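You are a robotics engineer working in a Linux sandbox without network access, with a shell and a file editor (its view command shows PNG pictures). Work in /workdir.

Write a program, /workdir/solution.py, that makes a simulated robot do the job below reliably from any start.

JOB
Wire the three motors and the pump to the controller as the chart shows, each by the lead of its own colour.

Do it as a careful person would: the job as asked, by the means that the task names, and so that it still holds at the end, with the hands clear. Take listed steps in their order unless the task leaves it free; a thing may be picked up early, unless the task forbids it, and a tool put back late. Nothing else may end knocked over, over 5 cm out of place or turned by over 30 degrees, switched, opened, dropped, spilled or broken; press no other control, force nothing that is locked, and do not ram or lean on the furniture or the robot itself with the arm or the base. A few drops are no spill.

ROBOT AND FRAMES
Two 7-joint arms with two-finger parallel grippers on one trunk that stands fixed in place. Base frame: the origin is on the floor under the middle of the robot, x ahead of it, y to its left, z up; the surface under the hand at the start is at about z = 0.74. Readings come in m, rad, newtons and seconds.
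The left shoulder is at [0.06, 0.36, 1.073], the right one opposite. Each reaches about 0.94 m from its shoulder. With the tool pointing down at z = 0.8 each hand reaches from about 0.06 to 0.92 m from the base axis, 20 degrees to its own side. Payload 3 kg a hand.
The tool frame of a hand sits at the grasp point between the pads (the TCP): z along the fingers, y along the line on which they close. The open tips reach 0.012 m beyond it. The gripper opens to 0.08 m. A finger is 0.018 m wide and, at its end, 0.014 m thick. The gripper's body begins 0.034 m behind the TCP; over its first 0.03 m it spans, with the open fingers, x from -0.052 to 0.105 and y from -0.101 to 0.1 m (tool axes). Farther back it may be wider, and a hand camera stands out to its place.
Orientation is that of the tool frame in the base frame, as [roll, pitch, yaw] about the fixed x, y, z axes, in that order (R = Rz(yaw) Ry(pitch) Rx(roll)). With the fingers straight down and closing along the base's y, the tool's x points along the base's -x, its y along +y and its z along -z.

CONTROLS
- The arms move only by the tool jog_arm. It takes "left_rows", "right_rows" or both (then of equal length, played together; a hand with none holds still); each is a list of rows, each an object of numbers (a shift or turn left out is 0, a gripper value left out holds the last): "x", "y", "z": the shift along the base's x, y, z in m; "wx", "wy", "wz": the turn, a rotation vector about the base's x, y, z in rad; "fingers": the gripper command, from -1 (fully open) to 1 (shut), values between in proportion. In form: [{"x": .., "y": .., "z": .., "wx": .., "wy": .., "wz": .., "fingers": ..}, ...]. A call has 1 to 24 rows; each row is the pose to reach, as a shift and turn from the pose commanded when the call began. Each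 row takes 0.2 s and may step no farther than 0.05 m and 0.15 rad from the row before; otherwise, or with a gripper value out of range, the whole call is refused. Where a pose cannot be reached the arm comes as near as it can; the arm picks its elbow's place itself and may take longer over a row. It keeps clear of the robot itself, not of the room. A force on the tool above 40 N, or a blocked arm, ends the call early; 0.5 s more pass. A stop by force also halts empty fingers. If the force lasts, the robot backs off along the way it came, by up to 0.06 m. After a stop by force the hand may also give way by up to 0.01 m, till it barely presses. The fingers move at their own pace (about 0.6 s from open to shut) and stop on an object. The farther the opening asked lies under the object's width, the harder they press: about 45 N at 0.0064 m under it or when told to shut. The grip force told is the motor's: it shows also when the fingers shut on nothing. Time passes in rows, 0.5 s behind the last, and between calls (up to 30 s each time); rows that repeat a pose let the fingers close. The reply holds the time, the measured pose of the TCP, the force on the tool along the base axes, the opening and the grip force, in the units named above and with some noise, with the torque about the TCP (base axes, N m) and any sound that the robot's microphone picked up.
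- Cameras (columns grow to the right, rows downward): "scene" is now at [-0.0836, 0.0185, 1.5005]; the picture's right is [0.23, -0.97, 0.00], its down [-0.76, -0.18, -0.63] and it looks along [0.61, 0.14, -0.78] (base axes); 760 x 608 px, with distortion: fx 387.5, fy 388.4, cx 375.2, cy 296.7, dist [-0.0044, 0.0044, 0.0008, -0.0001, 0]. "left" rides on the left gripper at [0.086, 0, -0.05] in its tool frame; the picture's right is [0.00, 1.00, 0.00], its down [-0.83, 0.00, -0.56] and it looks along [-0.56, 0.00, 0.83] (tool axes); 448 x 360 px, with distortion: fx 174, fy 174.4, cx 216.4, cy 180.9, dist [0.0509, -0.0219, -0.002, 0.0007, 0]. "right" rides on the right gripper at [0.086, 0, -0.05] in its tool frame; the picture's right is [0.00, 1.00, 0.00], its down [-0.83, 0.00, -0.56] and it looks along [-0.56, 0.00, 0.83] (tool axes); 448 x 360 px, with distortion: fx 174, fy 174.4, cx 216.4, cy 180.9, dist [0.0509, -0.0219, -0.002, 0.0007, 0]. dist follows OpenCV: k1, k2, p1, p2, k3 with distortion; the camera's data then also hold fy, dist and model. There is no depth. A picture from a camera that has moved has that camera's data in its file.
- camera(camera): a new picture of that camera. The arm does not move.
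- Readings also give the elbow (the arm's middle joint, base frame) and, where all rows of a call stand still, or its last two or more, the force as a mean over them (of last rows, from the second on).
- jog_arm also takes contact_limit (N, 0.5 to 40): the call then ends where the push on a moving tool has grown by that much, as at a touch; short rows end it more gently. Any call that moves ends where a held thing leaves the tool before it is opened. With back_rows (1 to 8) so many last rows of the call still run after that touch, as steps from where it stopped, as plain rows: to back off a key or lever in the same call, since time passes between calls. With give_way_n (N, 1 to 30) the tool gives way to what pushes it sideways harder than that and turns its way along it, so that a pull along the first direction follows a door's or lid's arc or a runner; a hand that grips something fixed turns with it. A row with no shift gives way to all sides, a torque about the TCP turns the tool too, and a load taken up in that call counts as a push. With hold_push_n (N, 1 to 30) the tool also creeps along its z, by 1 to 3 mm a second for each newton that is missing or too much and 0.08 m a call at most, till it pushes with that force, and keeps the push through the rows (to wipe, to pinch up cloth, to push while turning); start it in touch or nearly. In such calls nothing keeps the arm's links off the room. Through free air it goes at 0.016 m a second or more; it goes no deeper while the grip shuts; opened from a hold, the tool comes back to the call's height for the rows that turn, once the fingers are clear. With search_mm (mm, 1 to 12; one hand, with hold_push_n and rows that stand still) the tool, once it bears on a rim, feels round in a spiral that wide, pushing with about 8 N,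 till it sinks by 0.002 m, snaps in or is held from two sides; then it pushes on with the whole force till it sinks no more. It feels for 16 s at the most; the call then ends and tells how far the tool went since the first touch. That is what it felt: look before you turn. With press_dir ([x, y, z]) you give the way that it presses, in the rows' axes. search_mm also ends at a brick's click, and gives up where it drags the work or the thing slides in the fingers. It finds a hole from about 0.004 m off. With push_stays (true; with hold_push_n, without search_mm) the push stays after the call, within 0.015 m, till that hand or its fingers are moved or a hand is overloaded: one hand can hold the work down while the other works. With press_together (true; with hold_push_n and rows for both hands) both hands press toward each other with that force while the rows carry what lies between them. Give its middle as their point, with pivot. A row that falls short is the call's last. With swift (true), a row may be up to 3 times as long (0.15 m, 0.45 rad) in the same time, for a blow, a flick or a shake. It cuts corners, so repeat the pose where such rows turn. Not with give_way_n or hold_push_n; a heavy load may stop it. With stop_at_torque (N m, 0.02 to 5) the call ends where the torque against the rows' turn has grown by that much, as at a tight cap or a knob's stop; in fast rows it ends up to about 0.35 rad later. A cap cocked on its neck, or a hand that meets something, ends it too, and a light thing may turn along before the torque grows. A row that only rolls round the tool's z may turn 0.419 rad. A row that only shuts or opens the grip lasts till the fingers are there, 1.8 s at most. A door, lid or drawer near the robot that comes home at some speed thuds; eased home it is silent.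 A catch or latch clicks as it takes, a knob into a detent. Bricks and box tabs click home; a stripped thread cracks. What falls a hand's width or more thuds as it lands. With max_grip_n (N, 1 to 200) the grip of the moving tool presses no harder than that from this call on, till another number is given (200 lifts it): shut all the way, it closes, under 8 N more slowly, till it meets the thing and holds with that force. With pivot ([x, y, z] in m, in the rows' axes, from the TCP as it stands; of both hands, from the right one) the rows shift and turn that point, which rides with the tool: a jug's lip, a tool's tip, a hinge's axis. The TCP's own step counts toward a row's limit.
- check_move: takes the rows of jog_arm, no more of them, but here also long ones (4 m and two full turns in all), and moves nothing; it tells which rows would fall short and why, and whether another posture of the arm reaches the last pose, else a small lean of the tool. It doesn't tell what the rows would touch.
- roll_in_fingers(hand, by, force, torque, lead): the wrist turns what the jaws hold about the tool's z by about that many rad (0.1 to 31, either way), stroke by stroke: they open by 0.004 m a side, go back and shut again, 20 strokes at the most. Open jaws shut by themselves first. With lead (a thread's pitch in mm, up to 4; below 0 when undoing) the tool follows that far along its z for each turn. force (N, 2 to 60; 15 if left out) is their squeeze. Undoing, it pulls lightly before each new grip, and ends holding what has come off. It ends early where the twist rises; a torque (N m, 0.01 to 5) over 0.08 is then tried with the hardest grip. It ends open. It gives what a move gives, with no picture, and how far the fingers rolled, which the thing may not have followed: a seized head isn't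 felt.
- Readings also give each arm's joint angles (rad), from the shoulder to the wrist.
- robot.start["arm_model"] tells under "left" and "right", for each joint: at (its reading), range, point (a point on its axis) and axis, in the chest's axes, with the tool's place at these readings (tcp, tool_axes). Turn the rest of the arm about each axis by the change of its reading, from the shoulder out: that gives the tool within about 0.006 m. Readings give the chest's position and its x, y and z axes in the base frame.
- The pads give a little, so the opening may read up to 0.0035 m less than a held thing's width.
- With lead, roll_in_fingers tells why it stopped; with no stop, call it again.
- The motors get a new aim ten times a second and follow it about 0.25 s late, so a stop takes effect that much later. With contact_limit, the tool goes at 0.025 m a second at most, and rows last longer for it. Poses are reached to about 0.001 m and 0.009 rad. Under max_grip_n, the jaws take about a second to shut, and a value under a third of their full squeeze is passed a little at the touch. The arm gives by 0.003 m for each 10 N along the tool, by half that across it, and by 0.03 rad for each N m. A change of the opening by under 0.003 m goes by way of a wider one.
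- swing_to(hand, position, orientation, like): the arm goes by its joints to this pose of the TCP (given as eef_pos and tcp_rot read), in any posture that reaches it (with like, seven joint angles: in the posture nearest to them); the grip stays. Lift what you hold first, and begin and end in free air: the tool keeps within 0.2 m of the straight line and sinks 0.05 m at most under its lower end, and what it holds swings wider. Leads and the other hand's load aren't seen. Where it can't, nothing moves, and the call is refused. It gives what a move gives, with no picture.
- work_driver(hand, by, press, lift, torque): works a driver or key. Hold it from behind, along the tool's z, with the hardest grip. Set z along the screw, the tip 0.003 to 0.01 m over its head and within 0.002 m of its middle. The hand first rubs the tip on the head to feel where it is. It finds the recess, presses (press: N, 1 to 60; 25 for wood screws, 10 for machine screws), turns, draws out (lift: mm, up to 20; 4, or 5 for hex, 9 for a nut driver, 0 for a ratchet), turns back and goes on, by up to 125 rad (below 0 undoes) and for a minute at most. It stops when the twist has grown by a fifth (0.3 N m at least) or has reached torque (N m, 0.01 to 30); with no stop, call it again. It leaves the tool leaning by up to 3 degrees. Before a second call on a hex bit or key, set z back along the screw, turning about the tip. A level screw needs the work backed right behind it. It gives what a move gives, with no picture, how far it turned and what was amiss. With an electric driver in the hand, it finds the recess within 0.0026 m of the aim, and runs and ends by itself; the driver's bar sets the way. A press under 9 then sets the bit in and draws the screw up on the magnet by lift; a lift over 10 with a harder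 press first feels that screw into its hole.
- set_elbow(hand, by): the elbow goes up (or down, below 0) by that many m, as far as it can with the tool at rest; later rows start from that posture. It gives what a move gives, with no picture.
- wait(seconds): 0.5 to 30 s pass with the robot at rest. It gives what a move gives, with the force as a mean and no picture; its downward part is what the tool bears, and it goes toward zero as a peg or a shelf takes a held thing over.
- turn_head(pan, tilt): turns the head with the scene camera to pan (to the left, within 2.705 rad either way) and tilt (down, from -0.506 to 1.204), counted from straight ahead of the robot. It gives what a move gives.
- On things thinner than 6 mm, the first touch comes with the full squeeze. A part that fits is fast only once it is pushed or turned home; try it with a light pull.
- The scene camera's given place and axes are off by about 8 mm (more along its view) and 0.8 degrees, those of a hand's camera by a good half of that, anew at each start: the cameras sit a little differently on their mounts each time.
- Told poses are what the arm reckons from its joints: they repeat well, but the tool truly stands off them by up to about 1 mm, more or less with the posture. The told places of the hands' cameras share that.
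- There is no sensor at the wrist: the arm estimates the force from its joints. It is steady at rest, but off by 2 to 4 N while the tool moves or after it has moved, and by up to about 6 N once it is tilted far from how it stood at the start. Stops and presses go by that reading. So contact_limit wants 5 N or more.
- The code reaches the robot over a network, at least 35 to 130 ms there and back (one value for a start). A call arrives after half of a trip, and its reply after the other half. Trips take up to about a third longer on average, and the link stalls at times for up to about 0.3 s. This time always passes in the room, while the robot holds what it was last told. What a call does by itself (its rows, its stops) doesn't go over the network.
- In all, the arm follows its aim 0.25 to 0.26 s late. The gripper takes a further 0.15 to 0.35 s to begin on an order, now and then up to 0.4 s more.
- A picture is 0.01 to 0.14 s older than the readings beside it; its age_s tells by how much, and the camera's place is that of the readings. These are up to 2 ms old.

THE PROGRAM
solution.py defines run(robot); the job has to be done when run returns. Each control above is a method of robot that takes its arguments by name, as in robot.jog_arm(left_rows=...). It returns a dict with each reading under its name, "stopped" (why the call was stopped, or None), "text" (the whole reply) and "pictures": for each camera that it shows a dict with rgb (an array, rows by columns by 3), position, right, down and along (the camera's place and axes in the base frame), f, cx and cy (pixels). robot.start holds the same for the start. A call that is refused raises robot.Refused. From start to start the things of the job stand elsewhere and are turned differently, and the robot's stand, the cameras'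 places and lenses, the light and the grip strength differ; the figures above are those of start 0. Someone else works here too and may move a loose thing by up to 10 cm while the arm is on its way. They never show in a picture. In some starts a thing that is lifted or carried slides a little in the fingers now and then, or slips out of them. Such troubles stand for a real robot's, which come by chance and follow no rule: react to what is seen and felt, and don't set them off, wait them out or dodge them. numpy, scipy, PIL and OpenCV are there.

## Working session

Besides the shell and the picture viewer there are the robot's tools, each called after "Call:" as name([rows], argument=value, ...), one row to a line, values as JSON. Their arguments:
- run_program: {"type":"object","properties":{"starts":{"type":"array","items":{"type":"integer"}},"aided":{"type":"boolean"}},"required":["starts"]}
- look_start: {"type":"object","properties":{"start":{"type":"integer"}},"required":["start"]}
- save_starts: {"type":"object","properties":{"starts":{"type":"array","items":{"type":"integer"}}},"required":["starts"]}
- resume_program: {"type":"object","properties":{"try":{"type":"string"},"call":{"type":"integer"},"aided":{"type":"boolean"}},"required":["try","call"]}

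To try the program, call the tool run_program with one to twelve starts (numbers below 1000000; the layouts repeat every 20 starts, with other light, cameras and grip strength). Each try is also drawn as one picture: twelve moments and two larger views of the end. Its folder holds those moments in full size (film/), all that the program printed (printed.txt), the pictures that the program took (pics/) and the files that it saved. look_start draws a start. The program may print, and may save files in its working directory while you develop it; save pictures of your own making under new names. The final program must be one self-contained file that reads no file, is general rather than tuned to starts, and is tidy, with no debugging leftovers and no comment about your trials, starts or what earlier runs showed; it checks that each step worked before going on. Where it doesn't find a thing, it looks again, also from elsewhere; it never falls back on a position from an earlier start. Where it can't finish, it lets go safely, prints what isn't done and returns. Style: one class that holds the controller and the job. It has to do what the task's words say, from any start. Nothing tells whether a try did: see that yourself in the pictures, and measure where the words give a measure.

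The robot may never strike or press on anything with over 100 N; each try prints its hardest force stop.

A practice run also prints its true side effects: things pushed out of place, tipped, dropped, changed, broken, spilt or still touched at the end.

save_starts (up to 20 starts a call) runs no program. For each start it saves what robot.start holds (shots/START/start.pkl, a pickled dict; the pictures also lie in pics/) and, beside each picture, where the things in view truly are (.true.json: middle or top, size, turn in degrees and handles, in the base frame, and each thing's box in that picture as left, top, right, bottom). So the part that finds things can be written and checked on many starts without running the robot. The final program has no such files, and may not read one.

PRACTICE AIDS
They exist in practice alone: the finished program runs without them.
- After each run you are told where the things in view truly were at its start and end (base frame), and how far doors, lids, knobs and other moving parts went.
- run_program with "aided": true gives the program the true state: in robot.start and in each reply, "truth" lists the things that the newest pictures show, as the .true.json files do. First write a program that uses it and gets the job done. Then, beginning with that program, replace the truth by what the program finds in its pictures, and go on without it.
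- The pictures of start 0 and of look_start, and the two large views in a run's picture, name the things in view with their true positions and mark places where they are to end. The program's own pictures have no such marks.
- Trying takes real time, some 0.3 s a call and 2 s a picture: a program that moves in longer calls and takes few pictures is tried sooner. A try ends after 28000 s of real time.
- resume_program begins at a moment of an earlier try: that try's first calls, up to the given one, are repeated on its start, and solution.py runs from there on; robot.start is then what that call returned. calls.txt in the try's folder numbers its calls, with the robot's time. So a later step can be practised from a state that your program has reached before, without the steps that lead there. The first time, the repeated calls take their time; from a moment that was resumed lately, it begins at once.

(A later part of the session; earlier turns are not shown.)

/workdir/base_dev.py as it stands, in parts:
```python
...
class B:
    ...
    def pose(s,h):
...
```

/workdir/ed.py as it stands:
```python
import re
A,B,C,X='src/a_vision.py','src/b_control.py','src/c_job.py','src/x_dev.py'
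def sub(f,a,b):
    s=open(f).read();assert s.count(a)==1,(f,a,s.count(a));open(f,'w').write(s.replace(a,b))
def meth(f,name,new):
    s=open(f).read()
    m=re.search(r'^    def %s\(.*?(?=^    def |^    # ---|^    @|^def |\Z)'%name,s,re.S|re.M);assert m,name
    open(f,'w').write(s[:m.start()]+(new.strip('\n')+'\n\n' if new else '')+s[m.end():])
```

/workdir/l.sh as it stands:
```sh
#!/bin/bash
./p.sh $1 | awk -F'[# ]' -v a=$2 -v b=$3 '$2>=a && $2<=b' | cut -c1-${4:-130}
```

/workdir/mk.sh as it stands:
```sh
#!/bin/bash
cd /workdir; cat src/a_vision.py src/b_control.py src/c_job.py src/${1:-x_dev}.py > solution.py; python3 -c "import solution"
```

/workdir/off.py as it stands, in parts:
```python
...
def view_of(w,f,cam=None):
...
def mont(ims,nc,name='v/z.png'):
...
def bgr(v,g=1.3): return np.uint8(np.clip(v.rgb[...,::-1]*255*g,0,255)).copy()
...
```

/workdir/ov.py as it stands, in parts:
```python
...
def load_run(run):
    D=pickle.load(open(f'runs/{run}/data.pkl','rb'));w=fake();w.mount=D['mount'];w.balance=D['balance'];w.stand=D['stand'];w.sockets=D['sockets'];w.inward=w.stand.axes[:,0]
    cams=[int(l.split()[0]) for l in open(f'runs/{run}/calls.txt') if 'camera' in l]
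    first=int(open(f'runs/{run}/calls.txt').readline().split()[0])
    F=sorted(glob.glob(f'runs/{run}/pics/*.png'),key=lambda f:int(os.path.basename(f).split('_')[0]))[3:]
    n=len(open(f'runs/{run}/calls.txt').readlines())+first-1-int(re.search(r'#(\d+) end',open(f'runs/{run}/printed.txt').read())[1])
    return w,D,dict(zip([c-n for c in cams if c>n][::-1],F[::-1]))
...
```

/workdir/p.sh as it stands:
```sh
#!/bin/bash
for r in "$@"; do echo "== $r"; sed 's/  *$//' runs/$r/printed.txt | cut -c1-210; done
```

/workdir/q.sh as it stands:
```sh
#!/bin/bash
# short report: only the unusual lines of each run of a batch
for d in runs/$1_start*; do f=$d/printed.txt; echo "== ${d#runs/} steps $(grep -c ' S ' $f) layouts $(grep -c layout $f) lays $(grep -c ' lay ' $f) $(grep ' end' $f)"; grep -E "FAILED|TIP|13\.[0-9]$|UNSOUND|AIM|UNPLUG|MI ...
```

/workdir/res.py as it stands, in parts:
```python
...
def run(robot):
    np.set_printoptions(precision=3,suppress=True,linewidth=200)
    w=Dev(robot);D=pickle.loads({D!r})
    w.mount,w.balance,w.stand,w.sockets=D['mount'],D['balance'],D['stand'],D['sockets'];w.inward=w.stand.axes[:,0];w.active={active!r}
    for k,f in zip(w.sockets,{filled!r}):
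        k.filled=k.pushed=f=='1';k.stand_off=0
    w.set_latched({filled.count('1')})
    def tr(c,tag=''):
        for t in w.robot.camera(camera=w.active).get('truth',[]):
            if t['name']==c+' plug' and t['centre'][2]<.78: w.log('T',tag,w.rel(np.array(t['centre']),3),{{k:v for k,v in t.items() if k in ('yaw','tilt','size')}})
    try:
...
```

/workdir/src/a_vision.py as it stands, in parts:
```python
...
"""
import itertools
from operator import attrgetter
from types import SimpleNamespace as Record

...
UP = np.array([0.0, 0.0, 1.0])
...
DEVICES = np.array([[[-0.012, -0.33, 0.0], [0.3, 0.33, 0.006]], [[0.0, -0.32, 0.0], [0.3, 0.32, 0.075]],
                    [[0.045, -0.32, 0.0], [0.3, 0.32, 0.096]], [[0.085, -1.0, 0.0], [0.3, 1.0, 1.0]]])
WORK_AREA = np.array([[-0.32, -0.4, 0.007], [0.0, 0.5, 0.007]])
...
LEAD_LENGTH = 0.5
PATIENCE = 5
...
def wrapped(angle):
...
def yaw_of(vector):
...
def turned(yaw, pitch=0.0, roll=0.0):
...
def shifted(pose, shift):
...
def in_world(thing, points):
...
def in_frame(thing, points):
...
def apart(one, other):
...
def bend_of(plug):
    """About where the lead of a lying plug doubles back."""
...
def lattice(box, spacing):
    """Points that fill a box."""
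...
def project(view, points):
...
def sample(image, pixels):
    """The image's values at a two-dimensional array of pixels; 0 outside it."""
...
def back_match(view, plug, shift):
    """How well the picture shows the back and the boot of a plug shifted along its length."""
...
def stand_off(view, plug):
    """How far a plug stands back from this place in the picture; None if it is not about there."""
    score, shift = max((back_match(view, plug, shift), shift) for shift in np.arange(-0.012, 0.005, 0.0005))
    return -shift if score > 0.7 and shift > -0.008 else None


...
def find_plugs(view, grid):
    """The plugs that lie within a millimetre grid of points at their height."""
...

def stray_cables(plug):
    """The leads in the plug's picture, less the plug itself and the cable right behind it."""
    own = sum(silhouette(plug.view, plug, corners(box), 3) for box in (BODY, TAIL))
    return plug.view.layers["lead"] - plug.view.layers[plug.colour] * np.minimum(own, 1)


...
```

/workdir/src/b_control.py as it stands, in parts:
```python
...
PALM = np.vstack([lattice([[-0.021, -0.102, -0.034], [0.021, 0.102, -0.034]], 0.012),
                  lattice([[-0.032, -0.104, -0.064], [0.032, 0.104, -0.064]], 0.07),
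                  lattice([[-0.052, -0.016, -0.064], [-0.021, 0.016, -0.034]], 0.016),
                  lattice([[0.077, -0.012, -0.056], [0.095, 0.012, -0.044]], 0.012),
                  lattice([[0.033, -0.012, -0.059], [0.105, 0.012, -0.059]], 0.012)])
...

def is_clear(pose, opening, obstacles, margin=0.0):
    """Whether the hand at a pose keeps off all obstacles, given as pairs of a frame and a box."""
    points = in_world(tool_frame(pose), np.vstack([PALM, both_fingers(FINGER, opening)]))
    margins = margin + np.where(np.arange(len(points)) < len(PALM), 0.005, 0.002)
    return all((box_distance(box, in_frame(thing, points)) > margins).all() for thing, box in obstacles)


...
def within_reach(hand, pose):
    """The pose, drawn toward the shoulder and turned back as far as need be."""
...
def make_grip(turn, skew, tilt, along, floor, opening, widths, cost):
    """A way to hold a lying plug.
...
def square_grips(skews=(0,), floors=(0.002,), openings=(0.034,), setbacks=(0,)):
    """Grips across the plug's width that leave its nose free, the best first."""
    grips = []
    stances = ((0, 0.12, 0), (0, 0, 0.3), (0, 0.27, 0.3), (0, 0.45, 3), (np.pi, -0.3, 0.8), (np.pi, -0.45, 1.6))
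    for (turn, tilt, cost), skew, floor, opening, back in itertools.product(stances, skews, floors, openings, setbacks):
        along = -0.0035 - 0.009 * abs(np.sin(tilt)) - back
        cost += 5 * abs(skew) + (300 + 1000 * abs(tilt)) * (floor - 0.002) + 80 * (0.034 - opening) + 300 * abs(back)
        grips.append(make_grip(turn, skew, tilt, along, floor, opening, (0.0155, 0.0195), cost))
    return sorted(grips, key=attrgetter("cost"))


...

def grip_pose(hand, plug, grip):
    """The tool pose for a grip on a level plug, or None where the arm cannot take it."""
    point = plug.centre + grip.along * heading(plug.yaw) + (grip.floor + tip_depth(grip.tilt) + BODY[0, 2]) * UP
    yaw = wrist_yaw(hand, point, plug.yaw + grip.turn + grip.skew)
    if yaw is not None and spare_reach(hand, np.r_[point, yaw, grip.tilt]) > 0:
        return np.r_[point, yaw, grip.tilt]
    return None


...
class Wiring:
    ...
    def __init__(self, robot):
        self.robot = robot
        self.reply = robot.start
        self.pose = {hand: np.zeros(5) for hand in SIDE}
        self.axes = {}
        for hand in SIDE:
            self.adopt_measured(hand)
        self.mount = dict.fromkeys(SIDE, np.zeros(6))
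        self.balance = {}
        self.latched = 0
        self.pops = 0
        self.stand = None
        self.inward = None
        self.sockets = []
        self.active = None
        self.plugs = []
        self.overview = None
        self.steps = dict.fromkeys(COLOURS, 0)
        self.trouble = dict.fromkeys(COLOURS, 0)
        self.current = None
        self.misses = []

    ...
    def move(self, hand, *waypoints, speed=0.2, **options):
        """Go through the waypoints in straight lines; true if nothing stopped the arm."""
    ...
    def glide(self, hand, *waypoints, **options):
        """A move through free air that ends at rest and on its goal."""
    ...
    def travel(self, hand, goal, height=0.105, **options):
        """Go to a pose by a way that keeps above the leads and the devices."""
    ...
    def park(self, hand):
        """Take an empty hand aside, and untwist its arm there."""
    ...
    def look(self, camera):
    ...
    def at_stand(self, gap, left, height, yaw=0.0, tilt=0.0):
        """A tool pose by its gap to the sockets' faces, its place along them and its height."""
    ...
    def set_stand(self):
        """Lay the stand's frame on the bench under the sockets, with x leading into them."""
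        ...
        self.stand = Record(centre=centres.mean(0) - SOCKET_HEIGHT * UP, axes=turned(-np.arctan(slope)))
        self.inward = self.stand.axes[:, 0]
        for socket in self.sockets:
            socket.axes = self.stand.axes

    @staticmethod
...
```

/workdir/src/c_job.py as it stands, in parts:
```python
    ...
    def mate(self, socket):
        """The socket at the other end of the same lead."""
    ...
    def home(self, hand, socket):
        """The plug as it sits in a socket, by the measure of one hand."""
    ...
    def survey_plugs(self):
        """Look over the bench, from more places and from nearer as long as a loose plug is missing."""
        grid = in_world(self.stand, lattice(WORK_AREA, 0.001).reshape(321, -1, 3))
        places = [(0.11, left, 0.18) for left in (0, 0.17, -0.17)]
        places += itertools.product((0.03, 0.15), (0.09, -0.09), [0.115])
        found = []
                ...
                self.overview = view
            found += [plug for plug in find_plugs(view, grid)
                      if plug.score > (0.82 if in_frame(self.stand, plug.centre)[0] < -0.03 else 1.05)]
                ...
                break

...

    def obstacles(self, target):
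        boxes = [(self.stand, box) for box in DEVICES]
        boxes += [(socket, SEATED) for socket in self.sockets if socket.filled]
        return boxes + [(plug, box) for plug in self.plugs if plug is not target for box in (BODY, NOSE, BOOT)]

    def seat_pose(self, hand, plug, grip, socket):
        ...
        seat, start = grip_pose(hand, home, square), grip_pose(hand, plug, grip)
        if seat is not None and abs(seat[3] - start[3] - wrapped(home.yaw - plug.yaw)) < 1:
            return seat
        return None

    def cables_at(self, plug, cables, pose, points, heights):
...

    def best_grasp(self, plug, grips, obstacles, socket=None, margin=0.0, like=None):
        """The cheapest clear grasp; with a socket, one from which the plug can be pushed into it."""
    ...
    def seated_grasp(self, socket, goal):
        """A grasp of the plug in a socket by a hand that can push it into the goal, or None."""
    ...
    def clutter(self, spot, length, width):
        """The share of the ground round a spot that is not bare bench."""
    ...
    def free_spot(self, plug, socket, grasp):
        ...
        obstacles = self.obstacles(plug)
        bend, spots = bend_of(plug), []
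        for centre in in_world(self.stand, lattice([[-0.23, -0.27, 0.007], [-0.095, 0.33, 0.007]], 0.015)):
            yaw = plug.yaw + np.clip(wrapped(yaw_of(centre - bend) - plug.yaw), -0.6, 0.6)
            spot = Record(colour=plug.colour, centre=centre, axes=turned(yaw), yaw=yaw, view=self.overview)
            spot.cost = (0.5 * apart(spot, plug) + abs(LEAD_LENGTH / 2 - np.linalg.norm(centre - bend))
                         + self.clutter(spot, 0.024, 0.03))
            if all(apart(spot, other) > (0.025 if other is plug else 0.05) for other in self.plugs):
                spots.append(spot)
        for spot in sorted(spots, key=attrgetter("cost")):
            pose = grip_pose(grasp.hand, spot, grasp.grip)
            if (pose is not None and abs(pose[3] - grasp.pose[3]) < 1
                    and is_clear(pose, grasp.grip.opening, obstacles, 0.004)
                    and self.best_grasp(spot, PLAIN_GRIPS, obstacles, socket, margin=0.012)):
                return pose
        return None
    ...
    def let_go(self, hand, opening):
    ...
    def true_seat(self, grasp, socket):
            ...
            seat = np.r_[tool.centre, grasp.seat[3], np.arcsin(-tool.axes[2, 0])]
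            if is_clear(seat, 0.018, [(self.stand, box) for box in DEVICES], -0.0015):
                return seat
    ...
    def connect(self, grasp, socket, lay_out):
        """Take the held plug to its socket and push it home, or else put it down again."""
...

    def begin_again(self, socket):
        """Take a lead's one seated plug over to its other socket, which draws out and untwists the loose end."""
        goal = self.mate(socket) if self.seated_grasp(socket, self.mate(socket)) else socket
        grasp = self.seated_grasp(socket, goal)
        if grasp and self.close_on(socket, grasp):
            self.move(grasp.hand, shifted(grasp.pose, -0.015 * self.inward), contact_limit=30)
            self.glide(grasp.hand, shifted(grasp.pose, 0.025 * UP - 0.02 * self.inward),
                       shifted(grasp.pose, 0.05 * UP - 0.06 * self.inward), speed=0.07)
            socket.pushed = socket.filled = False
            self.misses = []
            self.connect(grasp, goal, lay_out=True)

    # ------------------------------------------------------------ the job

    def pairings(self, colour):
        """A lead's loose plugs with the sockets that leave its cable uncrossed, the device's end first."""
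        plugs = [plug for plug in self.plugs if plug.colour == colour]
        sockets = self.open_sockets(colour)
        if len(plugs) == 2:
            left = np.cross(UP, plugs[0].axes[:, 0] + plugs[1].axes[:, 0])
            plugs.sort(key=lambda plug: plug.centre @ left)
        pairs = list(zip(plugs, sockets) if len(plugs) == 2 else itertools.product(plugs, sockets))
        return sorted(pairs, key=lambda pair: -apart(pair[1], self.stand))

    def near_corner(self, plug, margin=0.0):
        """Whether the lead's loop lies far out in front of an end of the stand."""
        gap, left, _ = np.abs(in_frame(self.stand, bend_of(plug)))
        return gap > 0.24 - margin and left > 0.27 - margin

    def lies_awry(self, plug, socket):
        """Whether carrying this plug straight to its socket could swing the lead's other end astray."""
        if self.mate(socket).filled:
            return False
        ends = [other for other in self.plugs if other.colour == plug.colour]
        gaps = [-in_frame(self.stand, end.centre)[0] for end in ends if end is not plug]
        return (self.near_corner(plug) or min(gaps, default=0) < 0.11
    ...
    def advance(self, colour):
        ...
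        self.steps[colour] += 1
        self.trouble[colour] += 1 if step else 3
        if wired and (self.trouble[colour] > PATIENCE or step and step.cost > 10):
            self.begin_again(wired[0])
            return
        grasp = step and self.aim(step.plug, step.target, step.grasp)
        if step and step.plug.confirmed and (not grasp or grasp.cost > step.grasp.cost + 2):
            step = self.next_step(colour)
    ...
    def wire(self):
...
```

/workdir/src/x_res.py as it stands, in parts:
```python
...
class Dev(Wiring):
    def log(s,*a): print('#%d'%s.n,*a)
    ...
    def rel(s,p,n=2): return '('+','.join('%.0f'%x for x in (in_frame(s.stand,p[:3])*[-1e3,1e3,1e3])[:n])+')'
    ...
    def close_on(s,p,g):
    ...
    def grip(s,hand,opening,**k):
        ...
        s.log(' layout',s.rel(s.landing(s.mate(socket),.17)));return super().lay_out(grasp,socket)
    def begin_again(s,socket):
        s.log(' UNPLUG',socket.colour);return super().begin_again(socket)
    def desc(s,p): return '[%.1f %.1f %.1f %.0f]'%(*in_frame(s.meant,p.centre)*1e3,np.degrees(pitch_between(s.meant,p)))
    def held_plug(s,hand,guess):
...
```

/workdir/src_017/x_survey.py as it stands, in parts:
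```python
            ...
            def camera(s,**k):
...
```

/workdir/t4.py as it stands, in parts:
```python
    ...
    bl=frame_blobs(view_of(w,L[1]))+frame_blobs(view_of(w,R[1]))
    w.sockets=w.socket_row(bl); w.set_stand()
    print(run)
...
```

Call:
resume_program(try="020_start72", call=237, aided=true)

```text
start 72: the program ran to its end; ended at 457 s after 6 calls; force stops 1, the hardest at 40 N; side effects: ts blue lead b is still touched; picture: runs/022_start72/film.png
truly, at the start (base frame, m): red lead middle [0.317, 0.286, 0.742]; red plug middle [0.369, 0.153, 0.747], turned -150.0 degrees; red plug middle [0.407, 0.175, 0.747], turned -150.0 degrees; blue lead middle [0.412, -0.198, 0.742]; blue plug middle [0.459, -0.063, 0.747], turned -28.0 degrees; blue plug middle [0.498, -0.084, 0.747], turned -28.0 degrees; yellow lead middle [0.445, 0.206, 0.742]; yellow plug middle [0.438, 0.063, 0.747], turned -174.0 degrees; yellow plug middle [0.482, 0.068, 0.747], turned -174.0 degrees; green lead middle [0.384, -0.124, 0.743]; green plug middle [0.416, -0.002, 0.747], turned 3.0 degrees; green plug middle [0.46, 0.001, 0.747], turned 3.0 degrees
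truly, at the end (base frame, m): red lead middle [0.447, 0.166, 0.757]; red plug middle [0.568, 0.028, 0.785], turned -90.0 degrees; red plug middle [0.568, 0.3, 0.785], turned -90.0 degrees; blue lead middle [0.438, 0.076, 0.76]; blue plug middle [0.568, 0.19, 0.786], turned -90.0 degrees; blue plug middle [0.564, -0.044, 0.785], turned -90.0 degrees; yellow lead middle [0.44, -0.053, 0.757]; yellow plug middle [0.568, -0.17, 0.785], turned -90.0 degrees; yellow plug middle [0.568, 0.064, 0.785], turned -90.0 degrees; green lead middle [0.447, -0.125, 0.759]; green plug middle [0.568, -0.009, 0.785], turned -89.0 degrees; green plug middle [0.568, -0.28, 0.785], turned -90.0 degrees; wiring chart middle [0.9, -0.055, 0.873], turned -74.0 degrees
10 ['left_eef_pos: [0.5637, -0.0443, 0.7903]', 'left_contact_force: [-10.2, 2.0, 1.8]', 'left_mean force: [-10.03, 2.12, 1.74]', 'left_moment: [-0.22, -0.17, -0.07]']
[0.563, -0.044, 0.784] -90.0 93
14 ['left_eef_pos: [0.5639, -0.0443, 0.7903]', 'left_contact_force: [-15.8, 3.9, 3.6]', 'left_mean force: [-14.14, 3.48, 3.16]', 'left_moment: [-0.26, -0.31, -0.13]']
[0.563, -0.044, 0.784] -90.0 93
#5    ~ the force on the tool passed its limit at 40 N (the readings  (15,-53,51)
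20 ['left_eef_pos: [0.5655, -0.0443, 0.7912]', 'left_contact_force: [-1.6, 1.7, 0.7]', 'left_mean force: [-18.46, 4.28, 5.28]', 'left_moment: [-0.19, 0.06, 0.06]', 'stops so far: 1, the hardest at 40 N', 'stopped in row 6 (left hand): the force on the tool passed its limit at 40 N (the readings are from after the stop); the commanded pose is now the measured one']
[0.564, -0.044, 0.785] -90.0 91
#6 end
```

```bash
cd /workdir && python3 res.py 020_start72 11011111 left <<'E'
w.look('left')
w.glide('right',w.at_stand(.10,-.40,.2,1.2,.5),w.at_stand(.07,-.28,.11,1.2,.75));w.look('right')
w.robot.camera(camera='scene')
E
```

```text
(no output)
```

Call:
resume_program(try="020_start72", call=237)

```text
start 72: the program ran to its end; ended at 456 s after 6 calls; force stops 0; side effects: ts blue lead b is still touched; picture: runs/023_start72/film.png
truly, at the start (base frame, m): red lead middle [0.317, 0.286, 0.742]; red plug middle [0.369, 0.153, 0.747], turned -150.0 degrees; red plug middle [0.407, 0.175, 0.747], turned -150.0 degrees; blue lead middle [0.412, -0.198, 0.742]; blue plug middle [0.459, -0.063, 0.747], turned -28.0 degrees; blue plug middle [0.498, -0.084, 0.747], turned -28.0 degrees; yellow lead middle [0.445, 0.206, 0.742]; yellow plug middle [0.438, 0.063, 0.747], turned -174.0 degrees; yellow plug middle [0.482, 0.068, 0.747], turned -174.0 degrees; green lead middle [0.384, -0.124, 0.743]; green plug middle [0.416, -0.002, 0.747], turned 3.0 degrees; green plug middle [0.46, 0.001, 0.747], turned 3.0 degrees
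truly, at the end (base frame, m): red lead middle [0.447, 0.166, 0.757]; red plug middle [0.568, 0.028, 0.785], turned -90.0 degrees; red plug middle [0.568, 0.3, 0.785], turned -90.0 degrees; blue lead middle [0.437, 0.077, 0.759]; blue plug middle [0.568, 0.19, 0.786], turned -90.0 degrees; blue plug middle [0.562, -0.044, 0.784], turned -90.0 degrees; yellow lead middle [0.44, -0.053, 0.757]; yellow plug middle [0.568, -0.17, 0.785], turned -90.0 degrees; yellow plug middle [0.568, 0.064, 0.785], turned -90.0 degrees; green lead middle [0.447, -0.125, 0.759]; green plug middle [0.568, -0.009, 0.785], turned -89.0 degrees; green plug middle [0.568, -0.28, 0.785], turned -90.0 degrees; wiring chart middle [0.9, -0.055, 0.873], turned -74.0 degrees
#6 end
```

```bash
cd /workdir && python3 - <<'E'
import cv2,glob,numpy as np
F=sorted(glob.glob('runs/023_start72/pics/*.png'))[-3:];print(F)
a,b,c=[cv2.imread(f) for f in F]
a=cv2.resize(a[180:360,120:320][::-1,::-1],None,fx=2.5,fy=2.5,interpolation=cv2.INTER_CUBIC);b=cv2.resize(b[180:360,100:340][::-1,::-1],None,fx=2.5,fy=2.5,interpolation=cv2.INTER_CUBIC)
cv2.imwrite('v/z.png',np.hstack([a,b]))
E
```

```text
['runs/023_start72/pics/279_left.png', 'runs/023_start72/pics/283_right.png', 'runs/023_start72/pics/284_scene.png']
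```

View /workdir/v/z.png

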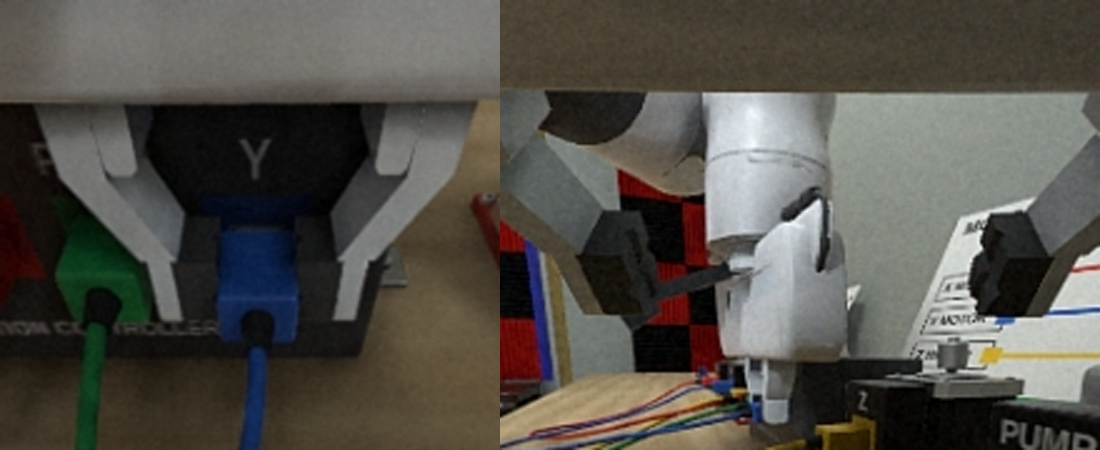

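```bash
cd /workdir && python3 - <<'E'
from ov import *
w,D,F=load_run('020_start72')
ims=[]
for n in sorted(F)[:15]:
    v=view_of(w,F[n]);c=in_frame(w.stand,v.centre)
    if abs(c[1])>.16 or n<12: continue
    im=cv2.resize(bgr(v,1.6/np.median(v.rgb[...,0])),None,fx=3,fy=3,interpolation=cv2.INTER_CUBIC)
    for z in (.07,.075,.08,.085,.09):
        for y in (-.06,-.03,0,.03,.06):
            p=project(v,in_world(w.stand,np.array([0,y,z])))*3+1;cv2.circle(im,tuple(map(int,np.round(p))),1,(255,0,255) if z!=.08 else (0,255,0),-1)
    p=project(v,in_world(w.stand,np.array([0,0,.07])))*3
    ims.append(cv2.getRectSubPix(im,(560,240),tuple(map(float,p)))[::-1,::-1].copy())
mont(ims[:4],2)
E
```

```text
(no output)
```

View /workdir/v/z.png

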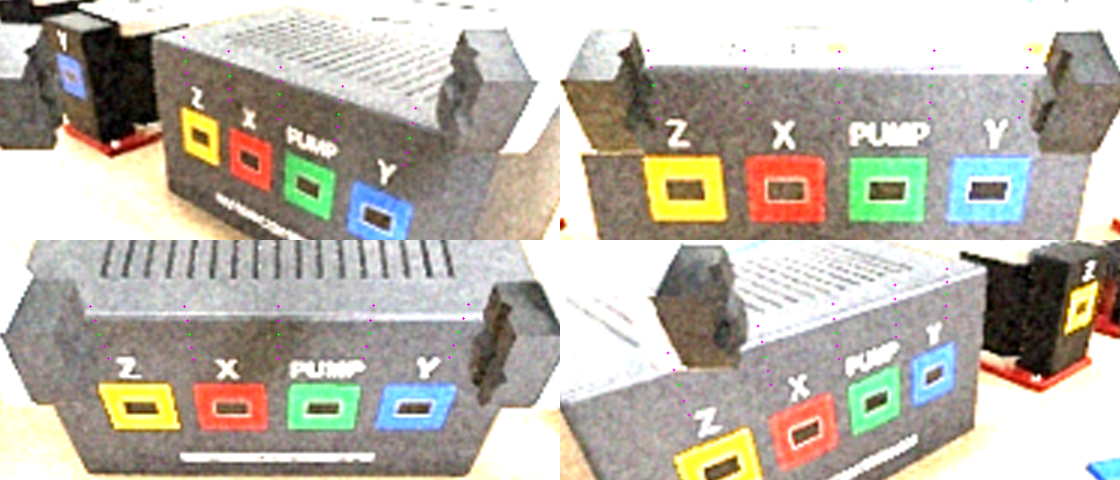

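```bash
cd /workdir && python3 - <<'E'
from ed import *
sub(A,"""                    [[0.045, -0.32, 0.0], [0.3, 0.32, 0.096]], [[0.085, -1.0, 0.0], [0.3, 1.0, 1.0]]])""",
"""                    [[0.0, -0.09, 0.0], [0.3, 0.09, 0.086]], [[0.045, -0.32, 0.0], [0.3, 0.32, 0.096]],
                    [[0.085, -1.0, 0.0], [0.3, 1.0, 1.0]]])""")
sub(B,"def is_clear(pose, opening, obstacles, margin=0.0):","def is_clear(pose, opening, obstacles, margin=0.002):")
sub(B,"margins = margin + np.where(np.arange(len(points)) < len(PALM), 0.005, 0.002)","margins = margin + min(2 * margin, 0.003) * (np.arange(len(points)) < len(PALM))")
sub(B,"((0, 0.12, 0), (0, 0, 0.3), (0, 0.27, 0.3), (0, 0.45, 3),","((0, 0.18, 0), (0, 0.05, 0.3), (0, 0.3, 0.4), (0, 0.45, 3),")
sub(C,"socket=None, margin=0.0, like=None","socket=None, margin=0.002, like=None")
sub(C,"obstacles, 0.004)","obstacles, 0.006)");sub(C,"margin=0.012)","margin=0.014)")
sub(C,"if is_clear(seat, 0.018, [(self.stand, box) for box in DEVICES], -0.0015):","if is_clear(seat, 0.018, self.devices(), 0.0005):")
sub(C,"""    def obstacles(self, target):
        boxes = [(self.stand, box) for box in DEVICES]
        boxes += [(socket""","""    def devices(self):
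        return [(self.stand, box) for box in DEVICES]

    def obstacles(self, target):
        \"\"\"All that the hand has to keep off while it takes the target.\"\"\"
        boxes = self.devices() + [(socket""")
sub(C,"""        if seat is not None and abs(seat[3] - start[3] - wrapped(home.yaw - plug.yaw)) < 1:
            return seat
        return None
""","""        if seat is None or abs(seat[3] - start[3] - wrapped(home.yaw - plug.yaw)) > 1:
            return None
        return seat if is_clear(seat, 0.018, self.devices(), 0.001) else None
""")
sub(C,"""        bend, spots = bend_of(plug), []
""","""        twins = [other for other in self.plugs if other.colour == plug.colour and other is not plug]
        bend, spots = bend_of(plug), []
""")
sub(C,"""            spot.cost = (0.5 * apart(spot, plug) + abs(LEAD_LENGTH / 2 - np.linalg.norm(centre - bend))
                         + self.clutter(spot, 0.024, 0.03))
""","""            crossed = any(in_frame(twin, centre)[1] * in_frame(twin, plug.centre)[1] < 0 for twin in twins)
            spot.cost = (0.5 * apart(spot, plug) + abs(LEAD_LENGTH / 2 - np.linalg.norm(centre - bend))
                         + self.clutter(spot, 0.024, 0.03) + 0.15 * crossed)
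""")
sub(A,"def stray_cables(",'''def cable_runs(view, colour, grid):
    """Straight stretches of a lead's cable within a millimetre grid, each given as if a plug lay there."""
    points = grid[sample(view.layers[colour], project(view, grid - 0.004 * UP)) > 0.5]
    runs = []
    for point in points[::25]:
        near = points[np.linalg.norm(points - point, axis=1) < 0.015]
        _, spread, ways = np.linalg.svd((near - near.mean(0)) / np.sqrt(len(near)), full_matrices=False)
        if len(near) > 60 and spread[0] > 0.007 and spread[1] < 0.003:
            yaw = yaw_of(ways[0])
            runs.append(Record(colour=colour, centre=near.mean(0), axes=turned(yaw), yaw=yaw, view=view))
    return runs


def stray_cables(''')
sub(B,"""key=attrgetter("cost"))


class""","""key=attrgetter("cost"))
CABLE_GRIPS = [make_grip(turn, 0, tilt, 0, 0.0005, 0.024, (0.0015, 0.01), 2 * abs(tilt))
               for tilt in (0, 0.25, -0.25) for turn in (0, np.pi)]


class""")
sub(C,"""        grid = in_world(self.stand, lattice(WORK_AREA, 0.001).reshape(321, -1, 3))
        places""","""        places""")
sub(C,"find_plugs(view, grid)","find_plugs(view, self.grid)")
sub(B,"""        self.inward = self.stand.axes[:, 0]
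""","""        self.inward = self.stand.axes[:, 0]
        points = lattice(WORK_AREA, 0.001)
        self.grid = in_world(self.stand, points.reshape(len(np.unique(points[:, 0])), -1, 3))
""")
sub(B,"""        self.inward = None
""","""        self.inward = None
        self.grid = None
""")
meth(C,'landing','''
    def landing(self, thing, gap):
        """A clear place on the bench, about abreast of a thing and so far in front of the sockets."""
        aim = np.array([-gap, np.clip(in_frame(self.stand, thing.centre)[1], -0.29, 0.29), 0.007])
        spots = [Record(centre=in_world(self.stand, aim + shift), axes=self.stand.axes, miss=np.linalg.norm(shift))
                 for shift in lattice([[-0.02, -0.08, 0], [0.02, 0.08, 0]], 0.02)]
        return min(spots, key=lambda spot: self.clutter(spot, 0.045, 0.05) + 0.5 * spot.miss).centre
''')
meth(C,'begin_again','''
    def begin_again(self, socket):
        """Take a lead's one seated plug over to its other socket, which draws out and untwists the loose end."""
        goal = self.mate(socket) if self.seated_grasp(socket, self.mate(socket)) else socket
        grasp = self.seated_grasp(socket, goal)
        if not grasp or not self.close_on(socket, grasp):
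            return False
        self.move(grasp.hand, shifted(grasp.pose, -0.015 * self.inward), contact_limit=30)
        self.glide(grasp.hand, shifted(grasp.pose, -0.015 * self.inward),
                   shifted(grasp.pose, 0.025 * UP - 0.02 * self.inward),
                   shifted(grasp.pose, 0.05 * UP - 0.06 * self.inward), speed=0.07)
        socket.pushed = socket.filled = False
        self.connect(grasp, goal, lay_out=True)
        return True

    def pull_out(self, colour):
        """Draw a loose lead's plug to open ground by the cable behind it."""
        ends = [plug for plug in self.plugs if plug.colour == colour]
        runs = cable_runs(ends[0].view if ends else self.overview, colour, self.grid)
        for run in runs:
            run.end = min(ends, key=partial(apart, run), default=run)
            run.cost = 3 * apart(run, run.end) + self.clutter(run, 0.015, 0.025)
        for run in sorted(runs, key=attrgetter("cost")):
            grasp = self.best_grasp(run, CABLE_GRIPS, self.obstacles(run))
            if grasp and grasp.cost < 3:
                break
        else:
            return False
        if not self.close_on(run, grasp):
            return False
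        goal = shifted(grasp.pose, self.landing(run.end, 0.14) - run.end.centre + 0.01 * UP)
        self.travel(grasp.hand, within_reach(grasp.hand, goal), 0.04, speed=0.06)
        self.let_go(grasp.hand, grasp.grip.opening)
        return True
''')
sub(A,"import itertools\n","import itertools\nfrom functools import partial\n")
sub(C,"""        self.trouble[colour] += 1 if step else 3
        if wired and (self.trouble[colour] > PATIENCE or step and step.cost > 10):
            self.begin_again(wired[0])
            return
""","""        self.trouble[colour] += 1
        stuck = not step or step.cost > 10 or self.trouble[colour] > PATIENCE
        if stuck and (self.begin_again(wired[0]) if wired else self.pull_out(colour)):
            self.trouble[colour], self.misses = 0, []
            return
""")
sub(X,"    def desc(s,p)","""    def pull_out(s,c):
        s.log(' PULL',c);r=super().pull_out(c);s.log(' PULL',r,s.rel(s.pose[s.active]));return r
    def desc(s,p)""")
s=open('res.py').read().replace("w.inward=w.stand.axes[:,0];","w.set_stand();");open('res.py','w').write(s)
s=open('ov.py').read().replace("w.inward=w.stand.axes[:,0]","w.set_stand()");open('ov.py','w').write(s)
E
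sed -i 's/FAILED|TIP/FAILED|PULL/' q.sh
python3 res.py 020_start75 10111011 left <<'E'
w.wire();w.park(w.active)
E
```

```text
(no output)
```

Call:
resume_program(try="020_start75", call=330)

```text
start 75: the program ran to its end; ended at 961 s after 163 calls; force stops 0; side effects: none; picture: runs/024_start75/film.png
truly, at the start (base frame, m): red lead middle [0.5, 0.264, 0.743]; red plug middle [0.472, 0.129, 0.747], turned -173.0 degrees; red plug middle [0.519, 0.118, 0.747], turned 178.0 degrees; blue lead middle [0.566, -0.084, 0.742]; blue plug middle [0.596, 0.057, 0.747], turned -15.0 degrees; blue plug middle [0.635, 0.038, 0.747], turned -18.0 degrees; yellow lead middle [0.466, 0.324, 0.744]; yellow plug middle [0.537, 0.205, 0.749], turned -139.0 degrees; yellow plug middle [0.574, 0.223, 0.747], turned -144.0 degrees; green lead middle [0.501, -0.153, 0.743]; green plug middle [0.491, -0.01, 0.747], turned 1.0 degrees; green plug middle [0.513, -0.013, 0.747], turned 2.0 degrees
truly, at the end (base frame, m): red lead middle [0.507, 0.097, 0.751]; red plug middle [0.668, 0.127, 0.785], turned -89.0 degrees; red plug middle [0.469, 0.188, 0.747], turned -178.0 degrees; blue lead middle [0.541, 0.175, 0.757]; blue plug middle [0.668, 0.29, 0.785], turned -90.0 degrees; blue plug middle [0.668, 0.056, 0.785], turned -90.0 degrees; yellow lead middle [0.54, 0.049, 0.761]; yellow plug middle [0.668, -0.07, 0.785], turned -90.0 degrees; yellow plug middle [0.668, 0.164, 0.785], turned -90.0 degrees; green lead middle [0.567, -0.043, 0.759]; green plug middle [0.668, -0.18, 0.785], turned -91.0 degrees; green plug middle [0.668, 0.092, 0.785], turned -90.0 degrees
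#2 S y(32,144)-32 y(42,125)-56 
#2  PULL yellow
#4    ~ touch  (157,201,20)
#8  grasp y L t0 ti0.00 op24 c2.8 e-30 (128,196) FAILED -1.0
#8  PULL False (157,201)
#12 S y(30,147)-32 y(39,128)-56 
#12  PULL yellow
#15  grasp y L t0 ti0.00 op24 c0.4 (150,190) 5.4
#16    ~ None ['heard: pop'] (252,129,22)
#18  PULL True (251,130)
#33 I g-2.5 . b-2.0 g1.0 r-0.5 . b-4.0 r2.0 latched 5
#38  grasp y L t0 ti0.18 op23 c0.0 (19,291) FAILED 0.0
#42  grasp y L t0 ti0.18 op23 c0.0 (17,-18) 17.3
#43    ~ it sank and bears again, or is held from two sides; the comm  (15,-19,54)
#49  grasp y L t0 ti0.18 op23 c0.0 (16,18) 17.5
#58  grasp y L t0 ti0.18 op23 c0.0 (16,-54) 17.5
#59    ~ it sank and bears again, or is held from two sides; the comm  (17,-55,53)
#65  grasp y R t0 ti0.18 op23 c0.0 (18,-290) 17.3
#75  grasp y L t0 ti0.18 op23 c0.0 (17,180) 17.5
#87 S y(136,177)22 y(135,198)44/1.05 
#92  grasp y L t-90 ti0.00 fl11 op38 c2.7 (135,177) 23.1
#94  lay (122,96)
#100 S y(111,105)-12 y(129,193)46 
#112  grasp y R t0 ti0.18 c0.1 (116,106) 17.5
#115  layout (150,33)
#127   push [-1.1 -2.0 0.8] f0.62[-0.7 0.8 -0.4 -3] q -0.4 0.4
#131 S y(197,14)60 
#139  grasp y L t0 ti0.05 fl5 c2.0 (199,13) 17.3
#148   push [-0.2 0.2 0.3] f0.81[-1.9 1.0 0.7 1] q -0.3 0.3
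#162 I g-4.0 y-1.5 b-2.0 g-0.5 r-1.0 y-2.0 b-4.0 r1.5 latched 8
#163 end
```

```bash
cd /workdir && ./l.sh 024_start75 0 400 | head -50; python3 ov.py 024_start75:0:150
```

```text
== 024_start75
#2 S y(32,144)-32 y(42,125)-56
#2  PULL yellow
#4    ~ touch  (157,201,20)
#8  grasp y L t0 ti0.00 op24 c2.8 e-30 (128,196) FAILED -1.0
#8  PULL False (157,201)
#12 S y(30,147)-32 y(39,128)-56
#12  PULL yellow
#15  grasp y L t0 ti0.00 op24 c0.4 (150,190) 5.4
#16    ~ None ['heard: pop'] (252,129,22)
#18  PULL True (251,130)
#33 I g-2.5 . b-2.0 g1.0 r-0.5 . b-4.0 r2.0 latched 5
#38  grasp y L t0 ti0.18 op23 c0.0 (19,291) FAILED 0.0
#42  grasp y L t0 ti0.18 op23 c0.0 (17,-18) 17.3
#43    ~ it sank and bears again, or is held from two sides; the comm  (15,-19,54)
#49  grasp y L t0 ti0.18 op23 c0.0 (16,18) 17.5
#58  grasp y L t0 ti0.18 op23 c0.0 (16,-54) 17.5
#59    ~ it sank and bears again, or is held from two sides; the comm  (17,-55,53)
#65  grasp y R t0 ti0.18 op23 c0.0 (18,-290) 17.3
#75  grasp y L t0 ti0.18 op23 c0.0 (17,180) 17.5
#87 S y(136,177)22 y(135,198)44/1.05
#92  grasp y L t-90 ti0.00 fl11 op38 c2.7 (135,177) 23.1
#94  lay (122,96)
#100 S y(111,105)-12 y(129,193)46
#112  grasp y R t0 ti0.18 c0.1 (116,106) 17.5
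#115  layout (150,33)
#127   push [-1.1 -2.0 0.8] f0.62[-0.7 0.8 -0.4 -3] q -0.4 0.4
#131 S y(197,14)60
#139  grasp y L t0 ti0.05 fl5 c2.0 (199,13) 17.3
#148   push [-0.2 0.2 0.3] f0.81[-1.9 1.0 0.7 1] q -0.3 0.3
#162 I g-4.0 y-1.5 b-2.0 g-0.5 r-1.0 y-2.0 b-4.0 r1.5 latched 8
#163 end
5
```

```bash
cd /workdir && python3 - <<'E'
from ov import *
w,D,F=load_run('024_start75')
v=view_of(w,F[2]);w.overview=v;w.active='left';w.misses=[]
for k,f in zip(w.sockets,'10111011'): k.filled=f=='1'
w.plugs=[p for p in find_plugs(v,w.grid) if p.colour=='yellow' and p.score>1.05];print([in_frame(w.stand,p.centre).round(3) for p in w.plugs])
runs=cable_runs(v,'yellow',w.grid)
im=cv2.resize(bgr(v,.6/np.median(v.rgb[...,0])),None,fx=3,fy=3,interpolation=cv2.INTER_CUBIC)
for r in runs:
    g=w.best_grasp(r,CABLE_GRIPS,w.obstacles(r));c=in_frame(w.stand,r.centre)
    if c[0]>-.13: print((c*1e3).round()[:2],'clut %.2f'%w.clutter(r,.015,.025),g and '%.1f'%g.cost)
    cv2.circle(im,tuple(map(int,project(v,r.centre-.004*UP)*3+1)),2,(255,0,255),-1)
p=project(v,in_world(w.stand,np.array([-.13,.15,0])))*3
a=cv2.getRectSubPix(im,(400,520),tuple(map(float,p)))[::-1,::-1]
b=view_of(w,F[33]);p=project(b,w.sockets[7].centre)
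b=cv2.resize(cv2.getRectSubPix(bgr(b,1.3),(80,104),tuple(map(float,p)))[::-1,::-1],None,fx=5,fy=5,interpolation=cv2.INTER_CUBIC)
cv2.imwrite('v/z.png',np.hstack([a,b]))
E
```

```text
Traceback (most recent call last):
  File "<stdin>", line 3, in <module>
KeyError: 2
```

View /workdir/v/z.png

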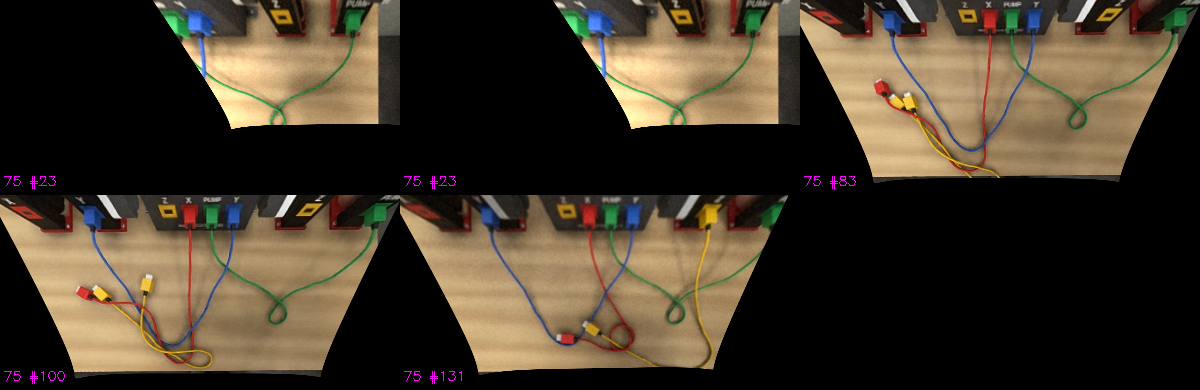

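```bash
cd /workdir && sed -i "s/split('_')\[0\]))\[3:\]/split('_')[0]))/" ov.py && python3 - <<'E'
from ov import *
w,D,F=load_run('024_start75')
v=view_of(w,F[2]);w.overview=v;w.active='left';w.misses=[]
for k,f in zip(w.sockets,'10111011'): k.filled=f=='1'
w.plugs=[p for p in find_plugs(v,w.grid) if p.colour=='yellow' and p.score>1.05];print([in_frame(w.stand,p.centre).round(3) for p in w.plugs])
runs=cable_runs(v,'yellow',w.grid)
im=cv2.resize(bgr(v,.6/np.median(v.rgb[...,0])),None,fx=3,fy=3,interpolation=cv2.INTER_CUBIC)
for r in runs:
    g=w.best_grasp(r,CABLE_GRIPS,w.obstacles(r));c=in_frame(w.stand,r.centre)
    if c[0]>-.13: print((c*1e3).round()[:2],'clut %.2f'%w.clutter(r,.015,.025),g and '%.1f'%g.cost)
    cv2.circle(im,tuple(map(int,project(v,r.centre-.004*UP)*3+1)),2,(255,0,255),-1)
p=project(v,in_world(w.stand,np.array([-.13,.15,0])))*3
a=cv2.getRectSubPix(im,(400,520),tuple(map(float,p)))[::-1,::-1]
b=view_of(w,F[33]);p=project(b,w.sockets[7].centre)
b=cv2.resize(cv2.getRectSubPix(bgr(b,1.3),(80,104),tuple(map(float,p)))[::-1,::-1],None,fx=5,fy=5,interpolation=cv2.INTER_CUBIC)
cv2.imwrite('v/z.png',np.hstack([a,b]))
E
```

```text
[array([-0.042,  0.125,  0.007]), array([-0.032,  0.144,  0.007])]
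[-128.  196.] clut 0.22 2.8
[-95. 188.] clut 0.32 None
[-93. 187.] clut 0.32 None
[-74. 174.] clut 0.33 None
```

View /workdir/v/z.png

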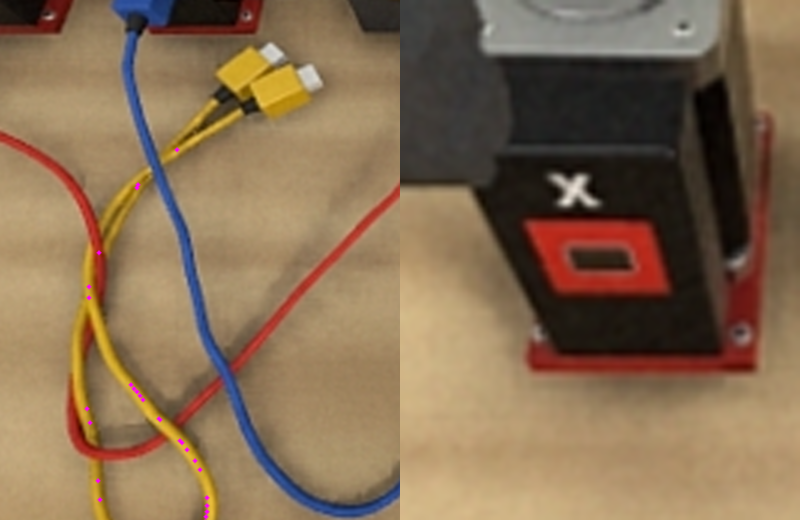

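```bash
cd /workdir && cat > t11.py <<'E'
from ov import *
rows=[]
for run in [r[5:] for r in sorted(glob.glob('runs/0*_start*')) if r[5:8] in sys.argv[1:]]:
    w,D,F=load_run(run);L=[l for l in open(f'runs/{run}/printed.txt') if l.startswith('#') and '~' not in l]
    for a,l in zip(L,L[1:]):
        t=l.split()
        if t[1]!='I': continue
        lo,hi=int(a.split()[0][1:]),int(t[0][1:])
        for n in F:
            if not lo<n<=hi: continue
            v=view_of(w,F[n]);c=in_frame(w.stand,v.centre);hand='left' if 'left' in F[n] else 'right'
            if abs(c[2]-.188)>.012: continue
            for i,k in enumerate(w.sockets):
                if abs(in_frame(w.stand,k.centre)[1]-c[1])<.105 and hand in k.places:
                    h=w.home(hand,k);sc,sh=max((back_match(v,h,s),s) for s in np.arange(-.012,.005,.0005))
                    hole=sample(v.layers[k.colour],project(v,in_world(h,lattice([[.012,-.004,-.0015],[.012,.004,.0015]],.001)[None]))).mean()
                    rows.append((t[2+i]!='.',hole,sc,-sh*1e3,run,n,i,stand_off(v,h)))
for f in (True,False):
    R=[r for r in rows if r[0]==f];print(f,len(R),'hole',np.percentile([r[1] for r in R],[0,2,5,50,95,100]).round(2),'score',np.percentile([r[2] for r in R],[0,2,5,50,95,100]).round(2))
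for r in rows:
    if r[0]!=(r[1]>.6 and r[2]>.7) or r[0] and r[3]>2.5: print(r[0],'%.2f %.2f %.1f'%r[1:4],*r[4:7])
E
python3 t11.py 017 020 024
```

```text
True 263 hole [0.01 1.   1.   1.   1.   1.  ] score [0.54 0.7  0.77 1.06 1.23 1.3 ]
False 49 hole [0.   0.   0.   0.08 0.77 0.8 ] score [0.05 0.13 0.21 0.47 0.5  0.5 ]
True 1.00 0.54 -4.0 017_start36 247 7
True 1.00 0.67 0.5 017_start36 243 7
True 1.00 0.67 -0.0 017_start36 362 7
True 0.22 0.85 6.0 017_start48 462 3
True 0.14 0.82 6.0 017_start48 569 3
True 1.00 0.57 -3.5 020_start71 378 5
True 1.00 0.57 3.5 020_start75 180 7
True 1.00 0.69 4.5 020_start75 177 7
True 0.03 0.82 2.0 024_start75 33 7
True 0.01 0.86 1.5 024_start75 162 7
```

```bash
cd /workdir && python3 - <<'E'
from ed import *
sub(A,"""    return -shift if score > 0.7 and shift > -0.008 else None
""","""    mouth = in_world(plug, lattice([[0.012, -0.004, -0.0015], [0.012, 0.004, 0.001]], 0.001)[None])
    hides_mouth = sample(view.layers[plug.colour], project(view, mouth)).mean() > 0.92
    return -shift if hides_mouth and score > 0.55 and shift > -0.008 else None
""")
sub(B,"""CABLE_GRIPS = [make_grip(turn, 0, tilt, 0, 0.0005, 0.024, (0.0015, 0.01), 2 * abs(tilt))
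               for tilt in (0, 0.25, -0.25) for turn in (0, np.pi)]
""","""CABLE_GRIPS = cable_grips()
""")
sub(B,"def grip_pose(",'''def cable_grips():
    """Grips on a lying cable, the best first."""
    stances = itertools.product((0, np.pi), (0, 0.35, -0.35, 0.7, -0.7), (0, 0.25, -0.25))
    grips = [make_grip(turn, skew, tilt, 0, 0.0005, 0.024 + 0.015 * abs(skew), (0.0015, 0.01), abs(skew) + abs(tilt))
             for turn, skew, tilt in stances]
    return sorted(grips, key=attrgetter("cost"))


def grip_pose(''')
s=open(A).read();a=s.index("def cable_runs");b=s.index("def stray_cables")
s=s[:a]+'''def cable_runs(view, colour, grid):
    """Straight stretches of a cable that lie clear of other leads, each given as if a plug lay there."""
    pixels = project(view, grid - 0.004 * UP)
    own = grid[sample(view.layers[colour], pixels) > 0.5]
    others = grid[sample(view.layers["lead"] - view.layers[colour], pixels) > 0.5]
    runs = []
    for point in own[::15]:
        near = own[np.linalg.norm(own - point, axis=1) < 0.015]
        crowd = np.sum(np.linalg.norm(others - point, axis=1) < 0.015)
        _, spread, ways = np.linalg.svd((near - near.mean(0)) / np.sqrt(len(near)), full_matrices=False)
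        if len(near) > 60 and crowd < 5 and spread[1] < min(0.0035, spread[0] / 2):
            yaw = yaw_of(ways[0])
            runs.append(Record(colour=colour, centre=near.mean(0), axes=turned(yaw), yaw=yaw, view=view))
    return runs


'''+s[b:];open(A,'w').write(s)
sub(C,"""        self.travel(grasp.hand, within_reach(grasp.hand, goal), 0.04, speed=0.06)
""","""        self.travel(grasp.hand, within_reach(grasp.hand, goal), 0.035, contact_limit=5)
""")
E
python3 res.py 020_start75 10011001 right <<'E'
w.wire();w.park(w.active)
E
```

```text
(no output)
```

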